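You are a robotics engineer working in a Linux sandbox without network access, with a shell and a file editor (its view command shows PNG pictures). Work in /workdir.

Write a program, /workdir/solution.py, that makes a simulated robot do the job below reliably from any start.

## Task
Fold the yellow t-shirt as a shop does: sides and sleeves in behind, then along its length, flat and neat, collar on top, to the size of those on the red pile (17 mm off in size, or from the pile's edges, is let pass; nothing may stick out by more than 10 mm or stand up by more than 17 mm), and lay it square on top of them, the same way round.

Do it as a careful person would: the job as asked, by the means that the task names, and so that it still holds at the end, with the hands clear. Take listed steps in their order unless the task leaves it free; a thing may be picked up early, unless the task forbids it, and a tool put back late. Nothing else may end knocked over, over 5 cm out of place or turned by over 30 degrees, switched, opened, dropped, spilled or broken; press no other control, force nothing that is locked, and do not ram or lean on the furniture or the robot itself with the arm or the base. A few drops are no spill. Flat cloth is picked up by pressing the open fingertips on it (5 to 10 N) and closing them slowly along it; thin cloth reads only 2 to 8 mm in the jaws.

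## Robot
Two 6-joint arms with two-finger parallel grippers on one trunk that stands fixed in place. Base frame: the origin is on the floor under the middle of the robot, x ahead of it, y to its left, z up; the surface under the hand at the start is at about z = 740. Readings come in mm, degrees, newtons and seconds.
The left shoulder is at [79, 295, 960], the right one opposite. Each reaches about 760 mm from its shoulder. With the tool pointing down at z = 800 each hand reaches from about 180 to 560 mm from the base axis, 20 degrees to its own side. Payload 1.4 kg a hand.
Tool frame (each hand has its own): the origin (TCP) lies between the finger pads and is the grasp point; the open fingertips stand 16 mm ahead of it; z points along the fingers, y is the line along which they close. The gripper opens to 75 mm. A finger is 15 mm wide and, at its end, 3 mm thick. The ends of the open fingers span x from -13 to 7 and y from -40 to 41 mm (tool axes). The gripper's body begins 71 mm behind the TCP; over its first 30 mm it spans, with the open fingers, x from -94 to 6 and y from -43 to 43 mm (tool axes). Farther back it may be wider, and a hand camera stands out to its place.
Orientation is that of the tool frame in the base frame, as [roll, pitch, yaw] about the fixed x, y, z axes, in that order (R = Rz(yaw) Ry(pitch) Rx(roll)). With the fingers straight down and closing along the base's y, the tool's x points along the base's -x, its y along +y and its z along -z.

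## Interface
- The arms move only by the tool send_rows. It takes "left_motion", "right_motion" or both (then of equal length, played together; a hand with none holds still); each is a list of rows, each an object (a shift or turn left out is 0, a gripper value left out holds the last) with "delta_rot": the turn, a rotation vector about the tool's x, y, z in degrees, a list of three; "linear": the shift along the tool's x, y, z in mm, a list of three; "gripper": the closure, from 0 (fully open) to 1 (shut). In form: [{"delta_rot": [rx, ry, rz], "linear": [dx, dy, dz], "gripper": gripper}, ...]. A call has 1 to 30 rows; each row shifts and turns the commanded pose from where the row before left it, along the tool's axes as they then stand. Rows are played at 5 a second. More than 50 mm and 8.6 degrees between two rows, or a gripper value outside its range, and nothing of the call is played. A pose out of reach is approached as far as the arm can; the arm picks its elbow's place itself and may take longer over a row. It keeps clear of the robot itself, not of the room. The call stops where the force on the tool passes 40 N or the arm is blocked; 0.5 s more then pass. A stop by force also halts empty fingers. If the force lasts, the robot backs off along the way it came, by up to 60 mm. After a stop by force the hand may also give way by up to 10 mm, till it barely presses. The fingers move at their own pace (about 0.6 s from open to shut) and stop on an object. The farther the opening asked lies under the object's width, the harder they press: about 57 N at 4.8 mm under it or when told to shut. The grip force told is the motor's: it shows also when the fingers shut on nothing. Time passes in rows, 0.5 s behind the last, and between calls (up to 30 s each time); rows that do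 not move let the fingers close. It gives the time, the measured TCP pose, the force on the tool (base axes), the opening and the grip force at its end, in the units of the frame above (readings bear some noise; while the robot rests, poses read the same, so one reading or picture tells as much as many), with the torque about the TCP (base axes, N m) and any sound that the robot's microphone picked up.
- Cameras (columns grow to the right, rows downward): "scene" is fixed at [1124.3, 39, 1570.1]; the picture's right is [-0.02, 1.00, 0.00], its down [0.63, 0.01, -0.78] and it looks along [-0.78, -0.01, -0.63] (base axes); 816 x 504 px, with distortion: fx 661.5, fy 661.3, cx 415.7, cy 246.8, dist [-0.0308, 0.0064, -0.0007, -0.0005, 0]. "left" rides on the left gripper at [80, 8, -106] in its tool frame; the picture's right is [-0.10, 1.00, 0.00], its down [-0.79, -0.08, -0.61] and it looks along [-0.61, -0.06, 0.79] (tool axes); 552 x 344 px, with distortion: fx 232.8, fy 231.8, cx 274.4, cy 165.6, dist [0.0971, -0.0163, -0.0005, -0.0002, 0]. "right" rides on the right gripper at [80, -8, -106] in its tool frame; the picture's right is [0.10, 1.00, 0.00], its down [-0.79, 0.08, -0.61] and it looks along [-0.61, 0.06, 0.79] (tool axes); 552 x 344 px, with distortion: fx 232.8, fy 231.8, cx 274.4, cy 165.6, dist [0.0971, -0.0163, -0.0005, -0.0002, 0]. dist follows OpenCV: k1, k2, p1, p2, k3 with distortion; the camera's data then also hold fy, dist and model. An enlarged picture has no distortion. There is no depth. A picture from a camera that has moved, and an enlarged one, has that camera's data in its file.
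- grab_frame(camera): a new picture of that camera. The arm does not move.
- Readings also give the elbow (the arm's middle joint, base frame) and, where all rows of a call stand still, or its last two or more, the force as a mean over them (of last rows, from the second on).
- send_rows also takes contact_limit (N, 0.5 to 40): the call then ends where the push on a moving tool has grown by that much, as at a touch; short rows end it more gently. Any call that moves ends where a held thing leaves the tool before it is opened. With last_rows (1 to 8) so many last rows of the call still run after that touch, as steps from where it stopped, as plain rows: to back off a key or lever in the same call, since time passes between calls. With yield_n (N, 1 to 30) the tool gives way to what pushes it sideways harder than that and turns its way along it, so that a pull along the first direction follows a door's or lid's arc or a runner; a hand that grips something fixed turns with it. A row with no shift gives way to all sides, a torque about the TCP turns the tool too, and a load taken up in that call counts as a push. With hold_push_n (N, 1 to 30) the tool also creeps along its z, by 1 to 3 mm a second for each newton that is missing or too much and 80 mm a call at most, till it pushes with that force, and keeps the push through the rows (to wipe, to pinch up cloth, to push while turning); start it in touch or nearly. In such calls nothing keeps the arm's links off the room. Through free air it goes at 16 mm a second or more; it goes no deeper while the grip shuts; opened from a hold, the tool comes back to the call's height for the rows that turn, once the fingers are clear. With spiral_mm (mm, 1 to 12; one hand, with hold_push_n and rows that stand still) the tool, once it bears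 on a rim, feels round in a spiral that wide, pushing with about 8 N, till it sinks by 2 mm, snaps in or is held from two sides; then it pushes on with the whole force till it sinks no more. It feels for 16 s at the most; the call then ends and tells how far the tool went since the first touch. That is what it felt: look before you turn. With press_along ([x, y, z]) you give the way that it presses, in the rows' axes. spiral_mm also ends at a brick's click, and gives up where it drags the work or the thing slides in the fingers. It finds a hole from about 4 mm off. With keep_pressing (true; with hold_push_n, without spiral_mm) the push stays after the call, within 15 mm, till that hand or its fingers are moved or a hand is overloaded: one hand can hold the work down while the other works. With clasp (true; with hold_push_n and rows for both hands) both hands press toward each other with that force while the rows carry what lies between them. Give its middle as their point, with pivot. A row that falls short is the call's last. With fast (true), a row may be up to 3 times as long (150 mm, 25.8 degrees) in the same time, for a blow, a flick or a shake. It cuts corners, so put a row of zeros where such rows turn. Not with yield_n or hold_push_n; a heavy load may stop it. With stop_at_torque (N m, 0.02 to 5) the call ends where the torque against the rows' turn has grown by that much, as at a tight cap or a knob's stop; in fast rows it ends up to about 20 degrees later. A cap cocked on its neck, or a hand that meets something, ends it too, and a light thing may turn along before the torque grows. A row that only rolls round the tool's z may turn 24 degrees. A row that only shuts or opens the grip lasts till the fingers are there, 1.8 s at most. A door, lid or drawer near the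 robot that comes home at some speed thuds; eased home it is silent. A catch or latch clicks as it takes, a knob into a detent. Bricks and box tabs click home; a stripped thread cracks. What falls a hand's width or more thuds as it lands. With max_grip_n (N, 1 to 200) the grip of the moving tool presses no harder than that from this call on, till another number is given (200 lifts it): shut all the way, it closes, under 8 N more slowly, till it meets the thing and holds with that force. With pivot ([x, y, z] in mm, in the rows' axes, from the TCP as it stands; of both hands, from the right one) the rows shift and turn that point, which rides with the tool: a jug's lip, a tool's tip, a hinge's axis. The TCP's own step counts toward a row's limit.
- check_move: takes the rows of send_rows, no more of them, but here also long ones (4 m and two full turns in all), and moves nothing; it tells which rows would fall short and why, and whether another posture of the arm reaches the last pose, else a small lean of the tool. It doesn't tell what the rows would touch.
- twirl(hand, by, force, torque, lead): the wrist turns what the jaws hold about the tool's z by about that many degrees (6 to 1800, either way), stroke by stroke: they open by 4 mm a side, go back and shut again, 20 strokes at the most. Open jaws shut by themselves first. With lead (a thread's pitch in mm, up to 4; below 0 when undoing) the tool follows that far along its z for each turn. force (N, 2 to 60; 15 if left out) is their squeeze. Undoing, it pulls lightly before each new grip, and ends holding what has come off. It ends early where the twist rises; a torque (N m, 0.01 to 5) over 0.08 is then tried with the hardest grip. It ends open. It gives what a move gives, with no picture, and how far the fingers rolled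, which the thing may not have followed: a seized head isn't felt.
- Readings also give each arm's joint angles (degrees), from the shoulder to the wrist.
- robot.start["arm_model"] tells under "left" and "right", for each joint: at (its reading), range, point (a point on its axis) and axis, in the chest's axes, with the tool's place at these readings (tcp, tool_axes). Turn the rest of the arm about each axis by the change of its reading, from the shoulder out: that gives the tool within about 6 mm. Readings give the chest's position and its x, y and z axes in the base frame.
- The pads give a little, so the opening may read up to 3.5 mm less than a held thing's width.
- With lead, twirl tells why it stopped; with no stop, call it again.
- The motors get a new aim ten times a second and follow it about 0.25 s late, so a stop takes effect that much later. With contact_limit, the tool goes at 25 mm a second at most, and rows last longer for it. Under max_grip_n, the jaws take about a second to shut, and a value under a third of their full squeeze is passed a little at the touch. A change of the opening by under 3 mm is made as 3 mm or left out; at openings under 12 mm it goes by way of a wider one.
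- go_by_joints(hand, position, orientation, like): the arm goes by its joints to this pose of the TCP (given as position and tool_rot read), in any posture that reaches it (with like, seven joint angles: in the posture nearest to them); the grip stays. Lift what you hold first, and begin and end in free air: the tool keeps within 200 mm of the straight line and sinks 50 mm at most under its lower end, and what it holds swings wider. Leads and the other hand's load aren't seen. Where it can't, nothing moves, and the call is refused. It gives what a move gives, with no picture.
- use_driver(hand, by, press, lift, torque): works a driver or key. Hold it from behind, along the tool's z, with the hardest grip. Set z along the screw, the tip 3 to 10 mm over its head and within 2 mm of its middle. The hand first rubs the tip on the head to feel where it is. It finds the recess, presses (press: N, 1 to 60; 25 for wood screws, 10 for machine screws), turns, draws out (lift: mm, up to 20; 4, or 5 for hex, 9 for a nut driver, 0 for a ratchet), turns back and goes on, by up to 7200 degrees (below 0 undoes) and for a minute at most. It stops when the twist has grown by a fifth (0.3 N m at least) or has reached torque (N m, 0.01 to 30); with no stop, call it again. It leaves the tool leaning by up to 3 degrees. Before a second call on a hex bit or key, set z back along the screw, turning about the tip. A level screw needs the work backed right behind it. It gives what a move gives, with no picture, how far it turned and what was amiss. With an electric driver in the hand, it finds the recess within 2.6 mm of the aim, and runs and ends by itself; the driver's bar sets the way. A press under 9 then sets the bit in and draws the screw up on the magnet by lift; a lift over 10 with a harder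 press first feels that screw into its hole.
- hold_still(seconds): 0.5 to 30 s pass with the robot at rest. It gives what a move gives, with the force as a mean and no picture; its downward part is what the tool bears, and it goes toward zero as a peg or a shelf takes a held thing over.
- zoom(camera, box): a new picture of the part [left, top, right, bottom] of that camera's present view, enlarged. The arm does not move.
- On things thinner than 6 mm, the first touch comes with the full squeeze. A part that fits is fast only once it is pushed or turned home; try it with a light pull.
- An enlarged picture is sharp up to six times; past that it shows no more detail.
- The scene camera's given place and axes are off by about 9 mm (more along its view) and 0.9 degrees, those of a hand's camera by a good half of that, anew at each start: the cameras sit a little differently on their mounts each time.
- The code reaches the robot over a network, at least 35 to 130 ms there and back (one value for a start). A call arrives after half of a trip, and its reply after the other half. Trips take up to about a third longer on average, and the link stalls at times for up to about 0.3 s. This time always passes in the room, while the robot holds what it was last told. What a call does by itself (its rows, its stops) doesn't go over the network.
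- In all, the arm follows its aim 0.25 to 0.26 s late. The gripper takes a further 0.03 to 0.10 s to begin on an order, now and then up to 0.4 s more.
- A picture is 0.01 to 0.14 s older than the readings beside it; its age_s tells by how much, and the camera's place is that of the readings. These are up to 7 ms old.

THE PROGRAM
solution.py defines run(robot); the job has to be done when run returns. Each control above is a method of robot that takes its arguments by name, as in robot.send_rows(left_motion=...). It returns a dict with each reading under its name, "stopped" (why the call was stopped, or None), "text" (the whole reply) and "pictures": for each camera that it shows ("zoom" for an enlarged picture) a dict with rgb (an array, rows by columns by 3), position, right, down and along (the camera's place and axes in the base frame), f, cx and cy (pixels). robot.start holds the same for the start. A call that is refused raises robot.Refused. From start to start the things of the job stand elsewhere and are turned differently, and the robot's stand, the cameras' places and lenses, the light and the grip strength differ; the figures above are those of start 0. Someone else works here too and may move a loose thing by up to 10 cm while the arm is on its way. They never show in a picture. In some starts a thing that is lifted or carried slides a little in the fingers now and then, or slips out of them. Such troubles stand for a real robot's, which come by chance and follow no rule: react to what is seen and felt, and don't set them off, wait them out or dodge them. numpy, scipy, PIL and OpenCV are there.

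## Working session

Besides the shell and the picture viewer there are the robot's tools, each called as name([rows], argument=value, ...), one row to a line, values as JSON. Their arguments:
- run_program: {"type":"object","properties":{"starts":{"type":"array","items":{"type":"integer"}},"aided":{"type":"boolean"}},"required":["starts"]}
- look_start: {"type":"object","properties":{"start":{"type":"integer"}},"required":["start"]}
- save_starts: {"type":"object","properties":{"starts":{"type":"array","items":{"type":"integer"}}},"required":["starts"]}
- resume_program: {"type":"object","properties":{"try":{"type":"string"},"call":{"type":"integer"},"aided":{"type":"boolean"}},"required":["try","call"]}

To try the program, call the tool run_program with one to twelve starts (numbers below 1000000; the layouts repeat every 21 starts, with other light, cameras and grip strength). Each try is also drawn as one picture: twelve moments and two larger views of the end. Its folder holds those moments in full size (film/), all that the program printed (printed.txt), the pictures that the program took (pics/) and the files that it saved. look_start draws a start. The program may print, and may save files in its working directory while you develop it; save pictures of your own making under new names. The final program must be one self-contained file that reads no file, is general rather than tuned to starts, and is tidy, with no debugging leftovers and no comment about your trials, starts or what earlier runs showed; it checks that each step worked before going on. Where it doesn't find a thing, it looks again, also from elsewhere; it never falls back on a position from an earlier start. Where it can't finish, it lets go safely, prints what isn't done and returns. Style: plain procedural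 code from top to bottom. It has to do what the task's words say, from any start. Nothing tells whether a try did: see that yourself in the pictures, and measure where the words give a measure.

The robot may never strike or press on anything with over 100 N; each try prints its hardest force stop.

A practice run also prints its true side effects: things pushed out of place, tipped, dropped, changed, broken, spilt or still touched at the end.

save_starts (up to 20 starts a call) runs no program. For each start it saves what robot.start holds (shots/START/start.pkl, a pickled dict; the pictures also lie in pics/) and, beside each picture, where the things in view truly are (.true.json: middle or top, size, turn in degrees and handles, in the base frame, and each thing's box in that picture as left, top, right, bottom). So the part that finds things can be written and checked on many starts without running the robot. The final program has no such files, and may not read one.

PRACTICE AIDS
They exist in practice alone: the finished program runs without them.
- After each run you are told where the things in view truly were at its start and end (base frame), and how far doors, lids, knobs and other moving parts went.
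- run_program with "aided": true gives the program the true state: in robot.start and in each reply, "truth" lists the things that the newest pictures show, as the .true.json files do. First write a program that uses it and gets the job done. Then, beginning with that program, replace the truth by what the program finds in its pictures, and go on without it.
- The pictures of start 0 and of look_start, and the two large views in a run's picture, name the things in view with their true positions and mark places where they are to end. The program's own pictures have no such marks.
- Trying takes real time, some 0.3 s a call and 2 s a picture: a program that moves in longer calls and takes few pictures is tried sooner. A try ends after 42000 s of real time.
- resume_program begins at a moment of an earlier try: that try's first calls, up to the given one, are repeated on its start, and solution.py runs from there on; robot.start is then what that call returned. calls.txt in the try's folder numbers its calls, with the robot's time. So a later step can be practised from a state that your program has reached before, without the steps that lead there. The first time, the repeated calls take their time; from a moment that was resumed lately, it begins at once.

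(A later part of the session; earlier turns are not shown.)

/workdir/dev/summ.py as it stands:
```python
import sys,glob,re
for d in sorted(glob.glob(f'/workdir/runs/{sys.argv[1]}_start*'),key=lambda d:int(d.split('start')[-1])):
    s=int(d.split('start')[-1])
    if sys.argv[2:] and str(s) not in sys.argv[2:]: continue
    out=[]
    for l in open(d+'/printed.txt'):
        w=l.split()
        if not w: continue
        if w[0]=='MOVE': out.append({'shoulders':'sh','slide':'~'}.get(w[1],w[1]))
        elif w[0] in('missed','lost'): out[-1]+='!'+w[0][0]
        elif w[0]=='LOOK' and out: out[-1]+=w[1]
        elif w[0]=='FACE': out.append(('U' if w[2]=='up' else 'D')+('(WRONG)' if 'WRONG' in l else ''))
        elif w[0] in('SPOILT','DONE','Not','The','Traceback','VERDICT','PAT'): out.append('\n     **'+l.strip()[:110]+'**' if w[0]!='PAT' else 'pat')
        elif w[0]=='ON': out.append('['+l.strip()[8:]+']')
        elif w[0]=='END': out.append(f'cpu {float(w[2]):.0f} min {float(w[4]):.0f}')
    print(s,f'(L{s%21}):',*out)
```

```bash
cd /workdir/dev; python3 summ.py 029 | cut -c1-420; cat hooks.py | head -150
```

```text
21 (L0): line#59 ends#74 D line#89 ends#104 U sh#122 D side#148 ~#159 side#181 ~#195 length#215 ~#226 tow#238 [[-10.9   1.4] turn 5.7 size [218.8 195.8] off 21.2] nudge#250 [[-5.4  8.6] turn 4.5 size [224.2 195.6] off 17.7] nudge#262 [[-5.4  3.3] turn 3.1 size [222.5 203.6] off 11.2] pat pat pat#278 [[-6.1  4.8] turn 3.2 size [221.9 203.6] off 12.0] pat#288 [[-6.   5.1] turn 2.9 size [222.9 203.6] off 11.3] U(WRONG) 
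     **VERDICT size [-2.2 12.6] corners [-12.4  17.   -9.9   5.6   0.5  -6.7  -2.    4.7] out 9.5 red 0** 
     **SPOILT it is not square on the pile the collar is not on top**#300 line#312 ends!l#330 line#345 ends#360 U line#375 line#390 D sh#405 line#417 ends#429 hem#441 D ~#457 
     **SPOILT the shirt no longer lies flat**#464 D side#487 side#513 ~#527 length!l#540 
     **SPOILT the sides are not folded in to the pile's width**#547 line#559 
     **Not done: dev time limit** cpu 128 min 203
22 (L1): line#56 ends#68 hem#83 U sh#98 U sh#112 D line#129 ends#141 D sh#156 D sh#171 D side#194 ~#210 side#230 length#249 ~#260 tow#272 [[-16.2   4.2] turn 5.3 size [217.7 189.6] off 25.4] nudge#284 [[-15.2   3.1] turn 5.0 size [218.3 189.6] off 23.9] nudge#296 [[-17.2   8. ] turn 3.8 size [218.7 191.4] off 23.8] nudge#308 [[-14.6   3.2] turn 2.4 size [218.6 190.6] off 18.6] pat pat#321 [[-14.9   4.2] turn 2.8 size
     **VERDICT size [-10.2   5.1] corners [-21.8   8.8 -11.5   1.5  -5.2  -3.5 -15.5   3.8] out 7.2 red 0** 
     **SPOILT it is not square on the pile the collar is not on top**#359 line!l#371 line#383 ends#395 line#410 ends#422 line#434 ends#446 U sh#461 U sh#476 D line#490 ends#505 
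     **Not done: dev time limit** cpu 111 min 203
26 (L5): line#56 ends#68 hem#83 D sh#98 D tug#113 D side#135 ~#146 
     **SPOILT the shirt no longer lies flat**#153 line#165 ends#177 line#189 ends#201 D(WRONG) sh#215 line#227 ends#239 U sh#254 line#266 ends#278 D sh!l#299 hem#311 line#323 ends#335 hem#350 U sh#365 U sh#380 D line#394 ends#406 D sh#420 D sh#435 D sh#450 D tug#465 D side#488 ~#499 
     **SPOILT the shirt no longer lies flat**#506 
     **Not done: dev time limit** cpu 129 min 200
29 (L8): line!m#55 line#73 ends#91 D line#106 ends#121 U sh#139 U sh#154 D side#177 ~#188 
     **SPOILT the shirt no longer lies flat**#195 D line#212 ends#227 U sh#245 U sh#260 D hem#277 D side#298 ~#309 side#329 ~#340 length#359 tow#371 [[-18.8   7.3] turn 8.7 size [217.2 191.7] off 34.5] nudge#383 [[-17.3  -1. ] turn 3.6 size [217.7 192. ] off 23.4] nudge#395 [[-18.5   0.1] turn 2.1 size [215.8 193.7] off 22.1] pat pat#408 [[-19.2  -0.5] turn 1.7 size [215.9 193.6] off 22.2] U 
     **VERDICT size [-6.6  7.5] corners [-25.5   6.5 -18.9  -0.1 -13.   -7.4 -19.6  -0.9] out 7.2 red 0** 
     **SPOILT it is not square on the pile**#417 line#429 line#441 ends#456 line#471 ends#486 line#501 ends#516 D sh#531 
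     **Not done: dev time limit** cpu 133 min 204
32 (L11): line#59 ends#71 U line#86 line#101 ends#113 D sh#127 D side#150 ~#164 side#184 ~#198 length#217 ~#228 tow#240 [[-12.  -2.] turn 9.6 size [226.7 197.7] off 30.2] nudge#252 [[-5.4  5.5] turn 6.1 size [229.4 193.6] off 18.3] nudge#264 [[-4.7  9.4] turn 3.2 size [224.5 195. ] off 15.7] pat pat pat#271 [[-6.5  8.9] turn 3.5 size [226.2 193.8] off 15.9] pat pat pat#278 [[-6.1  9. ] turn 3.2 size [227.6 194. ] off
     **VERDICT size [3.  3.8] corners [-10.2  17.2 -12.9   4.3  -1.9   0.9   0.7  13.7] out 5.0 red 0** 
     **SPOILT it is not square on the pile cloth stands up**#288 line#300 line#312 ends#330 U sh#345 U sh#360 D sh#375 D side#394 ~#405 side#424 ~#435 ~#449 length#468 ~#479 tow#492 [[-4.6 -1.4] turn 8.5 size [229.  207.4] off 21.3] nudge#504 [[-13.3  10.6] turn 5.2 size [228.7 215.5] off 23.7] U(WRONG) 
     **VERDICT size [ 9.  26.3] corners [-19.2  33.7 -27.2  12.8  -7.5 -12.5   0.5   8.4] out 3.8 red 0** 
     **SPOILT it is not of the pile's size it is not square on the pile the collar is not on top**#514 line#526 line#541 ends#553 
     **Not done: dev time limit** cpu 134 min 200
34 (L13): line#59 line#71 line#83 ends#95 line#107 ends#119 D sh#137 D sh#155 D tug#170 D side#195 ~#206 
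     **SPOILT the shirt no longer lies flat**#213 D sh#227 D sh#241 D sh#255 D line#270 ends#282 line#294 ends#309 line#324 ends#336 D sh#351 D sh#366 D sh#387 D tug#401 D side#429 ~#440 
     **SPOILT the shirt no longer lies flat**#447 D(WRONG) sh#461 D(WRONG) sh#475 line#487 ends#499 U line#514 
     **Not done: dev time limit** cpu 128 min 204
36 (L15): line#56 ends#71 line#86 ends!l#99 line#114 ends#126 line#141 ends#153 hem#168 D ~#185 side#208 ~#222 side#242 ~#253 length!m#264 length#283 tow#299 
     **SPOILT the shirt is not folded to the pile's size**#309 line#321 ends#336 line#351 ends#363 line#375 ends#390 U sh#405 U sh#419 D line#437 ends#452 line#464 ends#479 U sh#494 U sh#509 line#521 ends#536 
     **Not done: dev time limit** cpu 120 min 200
38 (L17): line#65 ends#83 line#95 ends#107 U sh#128 D line#142 ends#154 line#166 ends#178 hem#190 D sh#204 hem#216 line#231 ends#243 line#258 line#276 ends#288 D sh#306 hem#321 D sh#336 line#351 line#366 ends#378 line#390 ends#402 line#417 ends#429 hem#444 D sh#459 
     **Not done: dev time limit** cpu 124 min 205
39 (L18): line#59 ends#71 line#83 ends#98 line#113 ends#125 hem#137 U sh#152 U sh#166 line#178 ends#190 line#202 ends#214 line#226 ends#238 D sh#253 D sh#268 D tug#283 D sh#301 D side#324 ~#335 side#355 length#374 tow#387 [[-8.1  9.5] turn 10.6 size [239.1 193.8] off 33.1] nudge#399 [[-5.  -2.7] turn 6.3 size [235.9 195.8] off 16.5] nudge#411 [[-7.2  2.8] turn 3.2 size [236.1 192.7] off 12.8] nudge#423 [[-2.4  1.3] t
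     **VERDICT size [12.1  7.2] corners [  0.5   7.4 -11.6   2.   -7.   -5.2   5.1   0.2] out 6.1 red 0** 
     **SPOILT cloth stands up**#467 line#479 ends#491 
     **Not done: dev time limit** cpu 94 min 200
40 (L19): line#56 line#68 line#83 ends#98 line#110 ends#122 line#134 ends#149 hem#161 D ~#177 side#200 ~#214 
     **SPOILT the shirt no longer lies flat**#221 line#233 ends#245 line#260 ends#272 line#287 ends#305 U sh#322 U sh#337 D sh#354 D tug#369 D side#393 ~#407 side#427 ~#438 length!m#449 length#468 ~#479 tow#491 
     **SPOILT the shirt is not folded to the pile's size**#498 line#510 ends#522 line#534 ends#546 
     **Not done: dev time limit** cpu 129 min 202
41 (L20): line#59 ends#71 hem#83 U sh#97 U sh#115 hem#127 D side#152 ~#163 side#183 ~#194 length#214 ~#225 tow#237 
     **SPOILT the shirt is not folded to the pile's size**#247 line#259 ends#271 line#286 ends#298 D sh#313 D sh#328 line#340 ends#352 line#367 ends#379 D sh#394 line#406 ends#418 hem#436 U sh#451 U sh#469 line#481 ends#493 hem#505 D ~#518 
     **Not done: dev time limit** cpu 129 min 201
51 (L9): line!m#55 line#67 ends#79 line#94 ends#109 line#121 ends#136 U sh#153 U sh#168 D hem#182 hem#194 hem#206 D sh#221 D tug#236 D tug#251 D side#277 ~#288 side!m#308 side!m#329 side#349 length#369 tow#381 [[-22.5  -1.7] turn 7.7 size [222.7 196.6] off 36.7] nudge#393 [[-11.7   8.1] turn 2.6 size [220.7 196.6] off 16.3] nudge#405 [[-10.9   5.5] turn 2.1 size [221.3 199.8] off 14.7] nudge#417 [[-11.3   1.7] turn 1
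     **VERDICT size [-2.7 16.7] corners [-16.9  15.  -14.    7.2  -6.8  -9.4  -9.7  -1.6] out 21.0 red 0** 
     **SPOILT it is not of the pile's size it is not square on the pile cloth sticks out the collar is not on top**#447 line#459 ends#471 line#483 ends#495 D sh#509 D side#532 
     **Not done: dev time limit** cpu 110 min 202
# ================= development hooks
import os, sys, time, pickle, traceback
np.set_printoptions(precision=1,suppress=True,linewidth=220)
try: START=int(os.getcwd().split('start')[-1].split('_')[0])
except Exception: START=0
DEV=SimpleNamespace(last='heap',marks=[],t0=time.time(),limit=200*60,peeks=True,spoilt=0)
def dev_say(*a): print(*a,flush=True)
def _things(bot,name): return [t for t in (getattr(bot.robot,'truth',None) or []) if name in t['name']]
def slim(bot):
    return {k:v for k,v in vars(bot).items() if k in('errors','arms','scene_errors','table','table_z','pile','mounts','casts','fingertips')}|{'lenses':{h:{k:v for k,v in l.items() if k!='rgb'} for h,l in bot.lenses.items()}}
def dev_pile(bot): print('PILE',bot.pile.pose,bot.pile.size,[(t['centre'],t['yaw']) for t in _things(bot,'red')])
def dev_look(bot,shirt,height):
    bot.robot.note('look',what=DEV.last,bot=slim(bot),views=[{a:b for a,b in vars(v).items() if a not in('masks','rgb')} for v in shirt.views],outline=shirt.outline,truth=bot.robot.truth,marks=DEV.marks,height=height)
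    y=_things(bot,'yellow'); print(f'LOOK #{bot.robot.n} after {DEV.last} t={(time.time()-DEV.t0)/60:.0f}min area',len(shirt.points)*4,'views',len(shirt.views),{k:y[0][k] for k in('centre','top_z')} if y else None,[t['centre'] for t in _things(bot,'red')] if height>40 else '',flush=True)
    DEV.marks=[]
    if getattr(DEV,'check',None): print('   after release',edge_beyond(bot,shirt.views[1:],*DEV.check)); DEV.check=None
    if time.time()-DEV.t0>DEV.limit: raise GiveUp('dev time limit')
def dev_neck(bot,pose):
    y=_things(bot,'yellow'); return ('neck',from_table(pose,y[0]['neck'][:2])) if y else ''
def dev_truth_face(bot,pose):
    y=_things(bot,'yellow')
    if not y: return None
    c=from_table(pose,np.array(y[0]['own_corners'])[:,:2])[:,1]; return bool(c[3]>c[2])
def dev_face(bot,pose,picture,score):
    face=dev_truth_face(bot,pose); bot.robot.note('collar',picture=picture.astype('f2'),face=face,pose=pose,after=DEV.last,neck=dev_neck(bot,pose)); print('FACE truly','up' if face else 'down','score %.3f'%score,'WRONG' if face!=(score>0.042) else '',dev_neck(bot,pose))
def dev_edge(bot,side,x,y):
    bins=[(a,(x>=a)&(x<a+80)) for a in range(-420,-30,80)]; print('   edge pts',side,len(x),' '.join(f'{a+40}:{np.median(y[m]):.0f}({m.sum()})' for a,m in bins if m.any()))
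def dev_line(line,side): DEV.line=line,side
def dev_trimmed(bot,move,marks,done):
    if done and move.trim:
        if move.kind=='side': move.trim(bot,marks); DEV.check=DEV.line
        print('   trimmed',{h:tip_now(bot,h)-m for h,m in marks.items()})
def dev_move(bot,move):
    DEV.last=getattr(move,'kind','slide'); slide=DEV.last=='slide'
    P={h:tip_pose(bot.arms[h],p[[0,-1 if slide else -3]]) for h,p in move.paths.items()}; DEV.marks=[p for t,_ in P.values() for p in t]
    print('MOVE',DEV.last,'strain %.1f'%move.strain,'cost %.1f'%getattr(move,'cost',0),getattr(move,'lay',getattr(move,'goal','')),*[f"{h} {t[0]}->{t[1]} jaws {bearing(T[:,:,1])} lean {np.degrees(np.arccos(-T[:,2,2]))}" for h,(t,T) in P.items()],getattr(move,'dev',''),flush=True)
    bot.robot.note('move',kind=DEV.last,paths=move.paths)
def dev_note(bot,what,move):
    i={'missed':0,'got':0,'slid':-1}.get(what,-3)
    print('  ',what,*[f"{h} {tip_now(bot,h)-tip_pose(bot.arms[h],p[i])[0]} w{bot.reply[h+'_gripper_width']}" for h,p in move.paths.items()],bot.reply['stopped'] or '',flush=True)
    if what in('missed','lost'): DEV.last+=' '+what; print(bot.reply['text'][:400])
    if what in('laid','lost','missed','slid') and DEV.peeks:
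        dev_peek(bot,np.mean([tip_now(bot,h) for h in move.paths],0),260,f'{DEV.last} {what}')
def dev_peek(bot,point,half,tag):
    lens=bot.robot.start['pictures']['scene']; v=SimpleNamespace(camera='scene',nudge=np.zeros(3),told=told_pose(lens)); W,H=816,504
    C,A=camera_pose(bot,v); c=pixels_of(lens,(point-C)@A); r=lens['f']*half/length(point-C)*np.array([1,H/W]); c=np.clip(c,r,[W,H]-r)
    try: bot.robot.zoom(camera='scene',box=np.clip(np.r_[c-r,c+r],0,[W,H,W,H]).astype(int).tolist()); bot.robot.note('peek',tag=tag)
    except Exception as e: print('peek',e)
def dev_folded(bot,shirt,pose,size):
    out=off_box(from_table(pose,shirt.outline),-size/2,size/2); print('FOLDED',pose,size,'out %.1f in %.1f'%(out.max(),out.min()),dev_neck(bot,pose)); bot.robot.note('box',pose=pose,size=size)
def dev_spoilt(bot,faults):
    print('SPOILT' if faults else 'DONE',*faults); DEV.spoilt+=1
def dev_heights(bot,pose,points):
    y=_things(bot,'yellow'); h=points[:,2]
    if len(h): print('HEIGHTS n',len(h),'median',np.median(h),'p99',np.percentile(h,99),'max',h.max(),'at',from_table(bot.pile.pose,points[h.argmax(),:2]),'true',y[0]['top_z']-782 if y else None)
    DEV.last='pats'
def dev_verdict(bot,pack,pose,size,points,corners,red):
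    y=_things(bot,'yellow'); r=[t for t in _things(bot,'red') if t['centre'][2]>760]
    print('VERDICT size',size-bot.pile.size,'corners',(corners-corners_of(bot.pile.size)).ravel(),'out %.1f'%off_box(from_table(pose,pack.outline),-size/2,size/2).max(),'red',red.sum())
    if y and r:
        P=np.r_[r[0]['centre'][:2],r[0]['yaw']+90.]; print('   true corners',from_table(P,np.array(y[0]['corners'])[:,:2]).ravel(),'neck',from_table(P,y[0]['neck'][:2]),'top',y[0]['top_z']-782)
V=SimpleNamespace()
_run=run
def run(robot):
    print(V)
    try: _run(Rec(robot))
    except Exception: traceback.print_exc(file=sys.stdout)
    print('END cpu',time.process_time(),'min',(time.time()-DEV.t0)/60); print(' '*3000)
```

```bash
cd /workdir/dev; cat t_tow.py | head -50; ./py t_tow.py 029 | cut -c1-260; cat ed1.py
```

```text
from dbg import *
import glob,os
for r in sum((sorted(glob.glob(f'/workdir/runs/{a}_*')) for a in sys.argv[1:]),[]):
    A=load(r); L=[e for e in A if e[1] in('note:look','note:move','note:box')]
    for i,e in enumerate(L):
        if e[1]=='note:move' and e[2]['kind'] in('tow','nudge','draw'):
            a=[x for x in L[:i] if x[1]=='note:look'][-1]; b0=[x for x in L[:i] if x[1]=='note:box']; b1=[x for x in L[i:] if x[1]=='note:box']
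            if not b0 or not b1: continue
            b0,b1=b0[-1][2],b1[0][2]; bot=SimpleNamespace(**a[2]['bot']); P=bot.pile.pose; (h,q),=e[2]['paths'].items()
            t,T=tip_pose(bot.arms[h],q[[0,-3]]); R=[x[3] for x in A if x[1]=='send_rows' and e[0]<x[0]<e[0]+7]; R=[x for x in R if x[h+'_gripper_width']<20]
            if not R: continue
            g0,g1=[tip_pose(bot.arms[h],as_true(bot.arms[h],read_joints(x,h))) for x in (R[0],R[-1])]
            rel=lambda p:np.r_[from_table(P,p[:2]),wrap(p[2]-P[2])]
            y=[t for t in a[2]['truth'] or [] if 'yellow' in t['name']]
            print(os.path.basename(r).replace('_start',':'),e[0],e[2]['kind'],h[0],'w',R[0][h+'_gripper_width'],R[-1][h+'_gripper_width'],'from',rel(b0['pose']),b0['size'],'grip',from_table(b0['pose'],g0[0][:2]),'pull',from_table(P,g1[0][:2])-from_table(P,g0[0][:2]),'twist %.0f'%(turn_about_vertical(g1[1],g0[1])),'to',rel(b1['pose']),b1['size'],'grip',from_table(b1['pose'],g1[0][:2]),'com',from_table(b0['pose'],y[0]['centre'][:2]) if y else '')
029:21 226 tow r w 7.4 4.6 from [139.8 267.4  -4.2] [220.1 189.2] grip [-51.5 -76.1] pull [-142.1 -267.3] twist 1 to [-10.9   1.4   5.7] [218.8 195.8] grip [-55.5 -68.2] com [-8.6 -3.1]
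029:21 238 nudge r w 7.8 7.4 from [-10.9   1.4   5.7] [218.8 195.8] grip [-1.7 75.5] pull [12.3  6.9] twist -1 to [-5.4  8.6  4.5] [224.2 195.6] grip [ 3.4 74.7] com [-12.    1.6]
029:21 250 nudge r w 5.0 4.6 from [-5.4  8.6  4.5] [224.2 195.6] grip [ 35.5 -83.9] pull [-4.  -9.7] twist 1 to [-5.4  3.3  3.1] [222.5 203.6] grip [ 33.3 -87.1] com [-11.9   2.7]
029:22 260 tow r w 8.4 7.8 from [ 91.4 265.1   2.9] [218.3 188.8] grip [-31.9 -79.9] pull [-107.9 -260.9] twist -5 to [-16.2   4.2   5.3] [217.7 189.6] grip [-35.3 -78.6] com [-8.8  3.1]
029:22 272 nudge r w 3.4 1.8 from [-16.2   4.2   5.3] [217.7 189.6] grip [ 40.5 -84. ] pull [ -0.6 -11.5] twist -8 to [-15.2   3.1   5. ] [218.3 189.6] grip [ 38.3 -94.1] com [-11.4   2.3]
029:22 284 nudge r w 6.8 3.2 from [-15.2   3.1   5. ] [218.3 189.6] grip [-54.2  76.5] pull [8.4 9.2] twist -8 to [-17.2   8.    3.8] [218.7 191.4] grip [-45.2  79. ] com [-11.9   1.5]
029:22 296 nudge r w 5.2 3.4 from [-17.2   8.    3.8] [218.7 191.4] grip [ 39.4 -84.6] pull [  3. -12.] twist -7 to [-14.6   3.2   2.4] [218.6 190.6] grip [ 41.5 -90.8] com [-9.9  2.6]
029:22 321 nudge r w 6.2 4.0 from [-14.9   4.2   2.8] [218.8 192.3] grip [ 40.9 -80.9] pull [ 4.3 -6.7] twist -5 to [-12.5   1.8   2.8] [218.  191.8] grip [ 42.5 -85.4] com [-10.7   1.5]
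029:29 359 tow r w 5.0 4.6 from [194.9 268.8 -11.4] [217.  187.5] grip [-60.9 -80.3] pull [-188.1 -281.5] twist 12 to [-18.8   7.3   8.7] [217.2 191.7] grip [-62.4 -78. ] com [-10.    0.8]
029:29 371 nudge r w 5.3 4.6 from [-18.8   7.3   8.7] [217.2 191.7] grip [ 45.2 -80. ] pull [ -3.5 -18.6] twist -6 to [-17.3  -1.    3.6] [217.7 192. ] grip [ 46.4 -85.7] com [-11.4  -0.2]
029:29 383 nudge r w 4.0 3.6 from [-17.3  -1.    3.6] [217.7 192. ] grip [-53.8  79.8] pull [6.2 6. ] twist -4 to [-18.5   0.1   2.1] [215.8 193.7] grip [-48.2  83.1] com [-9.8 -2.5]
029:32 228 tow r w 5.6 5.0 from [ 78.3 246.6  -3.3] [229. 187.] grip [-36.9 -76.1] pull [ -81.3 -246.4] twist 6 to [-12.   -2.    9.6] [226.7 197.7] grip [-43.8 -65.1] com [-10.3   4.3]
029:32 240 nudge r w 5.9 3.6 from [-12.   -2.    9.6] [226.7 197.7] grip [-16.1  76.7] pull [23.  13.4] twist -11 to [-5.4  5.5  6.1] [229.4 193.6] grip [-3.8 79.6] com [-10.    6.7]
029:32 252 nudge r w 3.0 3.0 from [-5.4  5.5  6.1] [229.4 193.6] grip [-60.1  81.2] pull [5.8 9.9] twist -7 to [-4.7  9.4  3.2] [224.5 195. ] grip [-58.7  83.8] com [-10.9   6.7]
029:32 479 tow r w 3.6 3.3 from [ 95.4 246.9  -7.5] [229.6 189.7] grip [-42.8 -84.8] pull [ -91.1 -252.9] twist 8 to [-4.6 -1.4  8.5] [229.  207.4] grip [-56.4 -75.6] com [-13.3   3. ]
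029:32 492 nudge r w 3.0 3.0 from [-4.6 -1.4  8.5] [229.  207.4] grip [-67.3 102.4] pull [11.5 16.1] twist -8 to [-13.3  10.6   5.2] [228.7 215.5] grip [-52.6 100.6] com [-10.5   5.4]
029:36 283 tow r w 2.9 2.9 from [ 64.1 261.3  -3.3] [214.7 195.6] grip [-20.4 -82.4] pull [ -72.2 -260.5] twist 0 to [-2.6 27.  17.3] [223.2 216.6] grip [-61.2 -93.3] com [-5.6  0.2]
029:39 374 tow r w 3.2 3.0 from [362.8 293.7  -2.5] [203.9 182.5] grip [-79.1 -73.2] pull [-375.1 -299.3] twist 2 to [-8.1  9.5 10.6] [239.1 193.8] grip [-100.5  -67.6] com [2.3 5.2]
029:39 387 nudge r w 3.7 3.7 from [-8.1  9.5 10.6] [239.1 193.8] grip [ 37.1 -75.8] pull [ -9.9 -20.6] twist -6 to [-5.  -2.7  6.3] [235.9 195.8] grip [ 28.8 -79.8] com [-9.9  4.1]
029:39 399 nudge r w 6.4 3.7 from [-5.  -2.7  6.3] [235.9 195.8] grip [-59.4  77.4] pull [11.3 12.5] twist -12 to [-7.2  2.8  3.2] [236.1 192.7] grip [-49.6  80.2] com [-11.1   3.9]
029:39 411 nudge r w 6.4 3.9 from [-7.2  2.8  3.2] [236.1 192.7] grip [ 41.4 -72.1] pull [ 0.7 -7.4] twist 1 to [-2.4  1.3  2.3] [235.7 196.7] grip [ 38.1 -77.1] com [-9.3  4.8]
029:40 479 tow r w 3.4 3.4 from [ 98.8 268.5   3.1] [228.7 190.4] grip [-34.1 -76.7] pull [-117.6 -261.9] twist -3 to [ -4.3  30.3 -28.1] [245.6 226. ] grip [   9.  -111.1] com [-13.1   4.4]
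029:41 225 tow r w 3.4 3.4 from [136.5 267.7  -2.2] [211.8 184.1] grip [-43.5 -77.2] pull [-147.8 -268.1] twist -0 to [-3.3 31.3 23.1] [232.5 222.9] grip [-92.2 -77.2] com [-6.2 -0.6]
029:51 369 tow r w 5.5 3.1 from [289.2 314.    5.6] [208.  192.7] grip [-71.5 -82. ] pull [-313.6 -308.5] twist -4 to [-22.5  -1.7   7.7] [222.7 196.6] grip [-75.4 -72. ] com [-1.   0.2]
029:51 381 nudge r w 4.2 4.2 from [-22.5  -1.7   7.7] [222.7 196.6] grip [-11.4  79.4] pull [21.8 11.9] twist -12 to [-11.7   8.1   2.6] [220.7 196.6] grip [-7.3 79.7] com [-6.4  5.9]
029:51 393 nudge r w 3.1 3.1 from [-11.7   8.1   2.6] [220.7 196.6] grip [ 39.9 -81.2] pull [ 3.  -8.7] twist 1 to [-10.9   5.5   2.1] [221.3 199.8] grip [ 42.6 -87. ] com [-8.9  6.1]
029:51 405 nudge r w 3.4 3.4 from [-10.9   5.5   2.1] [221.3 199.8] grip [ 40.3 -83. ] pull [ 2.  -5.3] twist 2 to [-11.3   1.7   1.5] [220.4 201.8] grip [ 43.4 -84.3] com [-9.1  5.1]
import re
def sub(f,a,b,n=1):
    p=f'/workdir/dev/parts/{f}.py'; s=open(p).read(); assert s.count(a)>=1 and (n==0 or s.count(a)==n),(f,a,s.count(a)); open(p,'w').write(s.replace(a,b))
def between_(f,a,b,new):
    p=f'/workdir/dev/parts/{f}.py'; s=open(p).read(); i=s.index(a); j=s.index(b,i) if b else len(s); open(p,'w').write(s[:i]+new+s[j:])
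```

```bash
cd /workdir/runs; grep -A1 -H "VERDICT" 029_*/printed.txt | cut -c1-200 | sed 's/printed.txt//' | grep -v '^--'; grep -H HEIGHTS 029_*/printed.txt | cut -c1-150 | sed 's/printed.txt//'; cat /workdir/shots/0/*scene*.true.json 2>/dev/null | head -c 1500; ls /workdir/shots | head -30
```

```text
029_start21/:VERDICT size [-2.2 12.6] corners [-12.4  17.   -9.9   5.6   0.5  -6.7  -2.    4.7] out 9.5 red 0
029_start21/-   true corners [-100.9  -91.6  111.   -78.    62.5  105.1 -125.4   91.9] neck [ 77.1 -39.7] top 34.0
029_start22/:VERDICT size [-10.2   5.1] corners [-21.8   8.8 -11.5   1.5  -5.2  -3.5 -15.5   3.8] out 7.2 red 0
029_start22/-SPOILT it is not square on the pile the collar is not on top
029_start29/:VERDICT size [-6.6  7.5] corners [-25.5   6.5 -18.9  -0.1 -13.   -7.4 -19.6  -0.9] out 7.2 red 0
029_start29/-   true corners [-111.1 -101.4   77.9  -83.9   67.5   82.5 -125.    88.5] neck [75.1 15.4] top 35.0
029_start32/:VERDICT size [3.  3.8] corners [-10.2  17.2 -12.9   4.3  -1.9   0.9   0.7  13.7] out 5.0 red 0
029_start32/-SPOILT it is not square on the pile cloth stands up
029_start32/:VERDICT size [ 9.  26.3] corners [-19.2  33.7 -27.2  12.8  -7.5 -12.5   0.5   8.4] out 3.8 red 0
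029_start32/-SPOILT it is not of the pile's size it is not square on the pile the collar is not on top
029_start39/:VERDICT size [12.1  7.2] corners [  0.5   7.4 -11.6   2.   -7.   -5.2   5.1   0.2] out 6.1 red 0
029_start39/-SPOILT cloth stands up
029_start51/:VERDICT size [-2.7 16.7] corners [-16.9  15.  -14.    7.2  -6.8  -9.4  -9.7  -1.6] out 21.0 red 0
029_start51/-   true corners [-116.4  -87.5   81.7  -96.6   60.8  102.4 -122.8   94.5] neck [ 86.4 -34.5] top 33.0
029_start21/:HEIGHTS n 7656 median 26.0 p99 34.0 max 36.0 at [-90.6  58.7] true 37.0
029_start21/:HEIGHTS n 8155 median 22.0 p99 32.0 max 34.0 at [-61.4 -82.4] true 33.0
029_start21/:HEIGHTS n 8029 median 20.0 p99 30.0 max 30.0 at [-27.4 -46. ] true 34.0
029_start22/:HEIGHTS n 6958 median 26.0 p99 36.0 max 38.0 at [-114.9   57.1] true 40.0
029_start22/:HEIGHTS n 5787 median 26.0 p99 38.0 max 48.0 at [-105.6   63.3] true 41.0
029_start22/:HEIGHTS n 6313 median 24.0 p99 34.0 max 34.0 at [-12.8 -79.4] true 36.0
029_start29/:HEIGHTS n 6204 median 26.0 p99 34.0 max 34.0 at [-39.7  33.3] true 36.0
029_start29/:HEIGHTS n 7235 median 26.0 p99 32.0 max 32.0 at [-71.9 -44.1] true 35.0
029_start32/:HEIGHTS n 6613 median 28.0 p99 70.0 max 70.0 at [56.8 18.8] true 44.0
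029_start32/:HEIGHTS n 6674 median 28.0 p99 70.0 max 70.0 at [50.6 24.3] true 44.0
029_start32/:HEIGHTS n 6647 median 28.0 p99 70.0 max 70.0 at [48.9 28.2] true 44.0
029_start32/:HEIGHTS n 7596 median 22.0 p99 32.0 max 32.0 at [-110.3  -70.6] true 34.0
029_start39/:HEIGHTS n 5515 median 28.0 p99 52.0 max 54.0 at [-78.9 -37.9] true 40.0
029_start39/:HEIGHTS n 5455 median 22.0 p99 56.0 max 68.0 at [-11.8 -53.1] true 40.0
029_start39/:HEIGHTS n 5957 median 22.0 p99 48.0 max 54.0 at [-66.2 -46.3] true 39.0
029_start51/:HEIGHTS n 5903 median 24.0 p99 36.0 max 38.0 at [-63.4  80.3] true 39.0
029_start51/:HEIGHTS n 6883 median 22.0 p99 32.0 max 34.0 at [-97.5  79.1] true 34.0
029_start51/:HEIGHTS n 6789 median 22.0 p99 30.0 max 32.0 at [-60.9 -25. ] true 33.0
0
1
10
11
12
13
14
15
16
17
18
19
2
20
21
22
23
24
25
26
27
28
29
3
30
31
32
33
34
35
```

```bash
cd /workdir/runs; grep -E "FACE|FOLDED|MOVE (side|length|tow)|^edge" 029_start21/printed.txt | cut -c1-130 | head -30; python3 - <<'E'
import json,glob
for f in sorted(glob.glob('/workdir/shots/1/**/*.true.json',recursive=True)+glob.glob('/workdir/pics/*.true.json'))[:1]:
    print(f); print(open(f).read()[:1800])
E
```

```text
FACE truly down score 0.031  ('neck', array([-6.2,  0.2]))
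FACE truly up score 0.067  ('neck', array([-5.7,  1.1]))
FACE truly down score 0.021  ('neck', array([-12. ,   1.8]))
MOVE side strain 2.8 cost 0.0  right [522. -32. 742.]->[567.   83.7 761.6] jaws [78.8 71.4] lean [20. 30.] left [258.  106.  742.6
edge -1 at collar 116 hem 95 rough 15.3
edge -1 at collar 117 hem 97 rough 11.8
MOVE side strain 1.7 cost 0.0  right [622.   52.  744.1]->[362.7 126.1 761.6] jaws [144.1 146.3] lean [40. 30.] left [602.  360.  
FOLDED [ 393.5  212.5 -108.6] [432.5 174.9] out 7.5 in -25.8 ('neck', array([203.2,  37.1]))
FOLDED [ 436.6  146.7 -167.4] [420.8 178.4] out 10.8 in -26.8 ('neck', array([198.3,  45.4]))
MOVE length strain 4.2 cost 0.0  right [278.   28.  740.8]->[651.7 111.8 767.6] jaws [-177.4  166.5] lean [10. 60.] left [260.  16
FOLDED [569.3 165.1   2.5] [218.2 185.7] out 23.9 in -24.7 ('neck', array([ 96.1, -62.4]))
FOLDED [540.6 103.9  40. ] [220.1 189.2] out 25.3 in -32.1 ('neck', array([ 93.6, -60.2]))
MOVE tow strain 1.0 cost 0.0  right [556.    6.  742.9]->[ 640.9 -289.8  795.6] jaws [130.  131.7] lean [28. 30.] 
FOLDED [ 617.9 -191.9   49.9] [218.8 195.8] out 11.0 in -23.5 ('neck', array([ 82.5, -47. ]))
FOLDED [ 616.8 -182.9   48.7] [224.2 195.6] out 12.2 in -24.1 ('neck', array([ 80.5, -47.9]))
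FOLDED [ 620.5 -186.7   47.3] [222.5 203.6] out 14.4 in -24.3 ('neck', array([ 79.4, -52.6]))
FOLDED [ 618.9 -186.1   47.4] [221.9 203.6] out 9.6 in -23.8 ('neck', array([ 83. , -48.8]))
FOLDED [ 618.8 -185.8   47.1] [222.9 203.6] out 9.5 in -26.4 ('neck', array([ 81.7, -48.6]))
FACE truly up score 0.023 WRONG ('neck', array([-25.8, -48.6]))
FACE truly up score 0.064  ('neck', array([-7.6,  3.4]))
FACE truly down score 0.020  ('neck', array([-4.7, -0.9]))
FACE truly down score 0.021  ('neck', array([-8. ,  2.2]))
FACE truly down score 0.035  ('neck', array([ -6.3, -10.5]))
MOVE side strain 0.6 cost 0.0  left [282.  320.  739.6]->[371.5 314.8 761.6] jaws [ 176.7 -177.1] lean [0. 0.] right [288.   58.  
edge 1 at collar 95 hem 87 rough 5.2
MOVE side strain 1.9 cost 0.0  left [630.  326.  743.6]->[506.  333.2 761.6] jaws [146.7 153.5] lean [35. 15.] right [568.   36.  
FOLDED [442.7 246.6  87.7] [434.6 180.4] out 9.3 in -18.8 ('neck', array([209.9,  -7.9]))
FOLDED [431.1 145.5 188.9] [426.9 172.3] out 6.3 in -28.2 ('neck', array([205.4,   5.9]))
MOVE length strain 4.2 cost 0.0  right [268.   58.  742.9]->[630.2 114.5 767.6] jaws [178.9 167.7] lean [28. 60.] left [256.  170.
FOLDED [533.2 152.4 195.4] [247.3 192.1] out 10.5 in -24.5 ('neck', array([13.2, 92.2]))
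/workdir/shots/1/pics/000_left.true.json
{"time_s": 0.0, "things": [{"name": "yellow t-shirt", "centre": [508.0, -76.0, 773.0], "corners": [[512.0, -186.0, 748.0], [627.0, -104.0, 742.0], [458.0, 42.0, 746.0], [408.0, -40.0, 741.0]], "top_z": 857.0, "own_corners": [[446.0, -58.0, 741.0], [480.0, -75.0, 741.0], [513.0, -173.0, 741.0], [475.0, 11.0, 741.0]], "lies_open": 0.22, "neck": [599.0, -112.0, 741.0], "box": [160, 147, 278, 244]}, {"name": "folded red t-shirt", "centre": [493.0, -376.0, 771.0], "size": [189.0, 229.0, 21.0], "yaw": -109.0, "tilt": 0, "foot_top_z": [761.0, 782.0], "box": [-29, 139, 113, 238]}, {"name": "folded red t-shirt", "centre": [491.0, -370.0, 750.0], "size": [189.0, 229.0, 21.0], "yaw": -112.0, "tilt": 0, "foot_top_z": [738.0, 762.0], "box": [-22, 128, 119, 228]}]}
```

```bash
cd /workdir/runs; for s in 21 22 29 32 36 39 40 41 51; do echo "== $s"; grep -E "FOLDED|MOVE (side|length|tow|slide)|^edge|^flat\?|after release|SPOILT" 029_start$s/printed.txt | sed -E 's/^MOVE ([a-z]+).*/\1/; s/\(.neck., array\(//; s/\)\)//; s/^FOLDED \[[^]]*\]/F/; s/^flat\? \[[^]]*\] gaps body/flat/; s/ +/ /g' | tr '\n' '|' | sed -E 's/.*\|(flat[^|]*\|side\| after)/\1/;' | cut -c1-10 >/dev/null; grep -E "FOLDED|MOVE (side|length|tow|slide)|^edge|after release" 029_start$s/printed.txt | sed -E 's/^MOVE ([a-z]+).*/\1/; s/\(.neck., array\(//; s/\)\)//; s/^FOLDED \[[^]]*\]/F/; s/ +/ /g; s/ after release/rel/; s/ at collar//; s/ in -[0-9.]+//' | tr '\n' '|' | cut -c1-520; echo; done
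```

```text
== 21
side|rel [ 3.6 27. ]|edge -1 116 hem 95 rough 15.3|slide|edge -1 117 hem 97 rough 11.8|side|rel [-12.5 -24.3]|F [432.5 174.9] out 7.5 [203.2, 37.1]|slide|F [420.8 178.4] out 10.8 [198.3, 45.4]|length|F [218.2 185.7] out 23.9 [ 96.1, -62.4]|slide|F [220.1 189.2] out 25.3 [ 93.6, -60.2]|tow|F [218.8 195.8] out 11.0 [ 82.5, -47. ]|F [224.2 195.6] out 12.2 [ 80.5, -47.9]|F [222.5 203.6] out 14.4 [ 79.4, -52.6]|F [221.9 203.6] out 9.6 [ 83. , -48.8]|F [222.9 203.6] out 9.5 [ 81.7, -48.6]|slide|side|rel [-5. -1.5]|edge 1

== 22
side|rel [1.5 0.9]|edge 1 90 hem 102 rough 3.3|slide|edge 1 78 hem 109 rough 6.1|side|rel [-2.2 1.9]|F [435.1 181.8] out 2.7 [204.8, 16.2]|length|F [221.1 190.8] out 2.5 [ 88.1, -19.7]|slide|F [218.3 188.8] out 3.3 [ 89.3, -17.7]|tow|F [217.7 189.6] out 9.5 [ 94.1, -10.9]|F [218.3 189.6] out 7.9 [ 94.5, -14.2]|F [218.7 191.4] out 8.7 [95. , -8.2]|F [218.6 190.6] out 5.5 [ 96.1, -18.8]|F [218.8 192.3] out 5.4 [ 96.4, -17.3]|F [218. 191.8] out 6.8 [ 96.3, -25.7]|F [217.6 189.8] out 7.2 [ 98. , -22.8]|

== 29
side|rel [ 7.7 11.8]|edge -1 87 hem 96 rough 5.5|slide|side|rel [-2.1 7.7]|edge -1 95 hem 92 rough 7.3|slide|edge -1 80 hem 107 rough 7.4|side|rel [6.4 1.9]|F [433.2 182.3] out 5.5 [198. , -4.2]|slide|F [430.2 175.5] out 8.1 [196. , -7.4]|length|F [217. 187.5] out 2.7 [100., 10.]|tow|F [217.2 191.7] out 4.7 [97.9, 10.9]|F [217.7 192. ] out 4.7 [98.5, 6.2]|F [215.8 193.7] out 7.1 [96.2, 13.2]|F [215.9 193.6] out 7.2 [98.4, 12.7]|

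== 32
side|rel [-2.7 2.9]|edge 1 91 hem 80 rough 2.1|slide|edge 1 101 hem 76 rough 3.7|side|rel [1.6 6.9]|F [420.7 187.1] out 12.7 [199. , 12.7]|slide|F [422.5 185.5] out 8.4 [200.5, 9.5]|length|F [227.3 187.6] out 2.7 [ 96. , -10.5]|slide|F [229. 187.] out 3.7 [ 91.6, -15.1]|tow|F [226.7 197.7] out 11.1 [ 93.8, -15.3]|F [229.4 193.6] out 6.1 [ 91.6, -10.6]|F [224.5 195. ] out 4.9 [ 91.9, -10.4]|F [226.2 193.8] out 5.9 [ 93.6, -10.5]|F [227.6 194. ] out 5.0 [ 93.2, -10.3]|side|rel [20.8 1.9]|edge -1 95 hem 112 rough 3.7|

== 36
slide|side|rel [10.2 0.3]|edge 1 80 hem 105 rough 13.5|slide|edge 1 74 hem 114 rough 11.6|side|rel [ 3.8 -2.6]|F [429.4 178.5] out 10.7 [208. , 18.6]|slide|F [429.9 177.5] out 9.3 [204.2, 16.1]|length|F [431.2 178.1] out 8.8 [208.5, 17.9]|length|F [214.7 195.6] out 30.6 [ 46.8, -76.1]|tow|F [223.2 216.6] out 26.5 [ 95.8, -52.1]|

== 39
side|rel [ 6. -2.8]|edge 1 80 hem 106 rough 3.7|slide|edge 1 75 hem 110 rough 6.5|side|rel [ 8.9 -10.5]|F [429.6 178.5] out 10.7 [199.4, 15.9]|length|F [203.9 182.5] out 4.0 [ 44.8, -27.4]|tow|F [239.1 193.8] out 9.3 [109.4, -15.8]|F [235.9 195.8] out 9.7 [104.7, -26.3]|F [236.1 192.7] out 7.1 [108.7, -23.2]|F [235.7 196.7] out 7.2 [103.2, -28.6]|F [237.3 196.7] out 6.6 [105. , -26.2]|F [237. 198.7] out 6.1 [105.1, -25.8]|

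== 40
slide|side|rel [ 25.4 -22.3]|edge -1 72 hem 109 rough 5.5|slide|side|rel [9.4 3.7]|edge 1 100 hem 101 rough 4.2|slide|edge 1 106 hem 97 rough 2.2|side|rel [-17.6 -26.5]|F [430.4 182.6] out 6.6 [200.7, -16.7]|slide|F [423.5 178. ] out 17.1 [194.1, -28. ]|length|F [428.4 182.2] out 17.0 [197.9, -23.6]|length|F [207.3 188.2] out 6.9 [38.5, -2.9]|slide|F [228.7 190.4] out 6.0 [49.8, -4.9]|tow|F [245.6 226. ] out 24.9 [80., 38.]|

== 41
side|rel [15.2 -0.1]|edge -1 92 hem 108 rough 4.8|slide|edge -1 88 hem 119 rough 8.3|side|rel [ 5.2 -7.5]|F [429.1 184. ] out 10.1 [198.3, -5.6]|slide|F [427.2 172.3] out 13.5 [188. , -2.5]|length|F [213.1 181.2] out 3.8 [42.5, 0.3]|slide|F [211.8 184.1] out 5.1 [49.4, 1. ]|tow|F [232.5 222.9] out 10.4 [ 61.2, -33.8]|slide|

== 51
side|rel [-15.4 -9.6]|edge 1 72 hem 75 rough 3.3|slide|edge 1 69 hem 81 rough 5.3|side|edge 1 71 hem 81 rough 5.4|side|edge 1 68 hem 80 rough 5.7|side|rel [ 1.6 11.6]|F [431.7 185.4] out 6.2 [203.6, 24.6]|length|F [208. 192.7] out 5.0 [ 62.4, -33.8]|tow|F [222.7 196.6] out 8.1 [102.5, -21.8]|F [220.7 196.6] out 11.1 [ 96.5, -21.3]|F [221.3 199.8] out 23.2 [ 98.2, -32.1]|F [220.4 201.8] out 5.6 [100.4, -39. ]|F [219.4 201.1] out 5.8 [100.1, -37.2]|F [220.7 204.4] out 21.0 [101., -40.]|side|rel [12.9 0.1]|
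```

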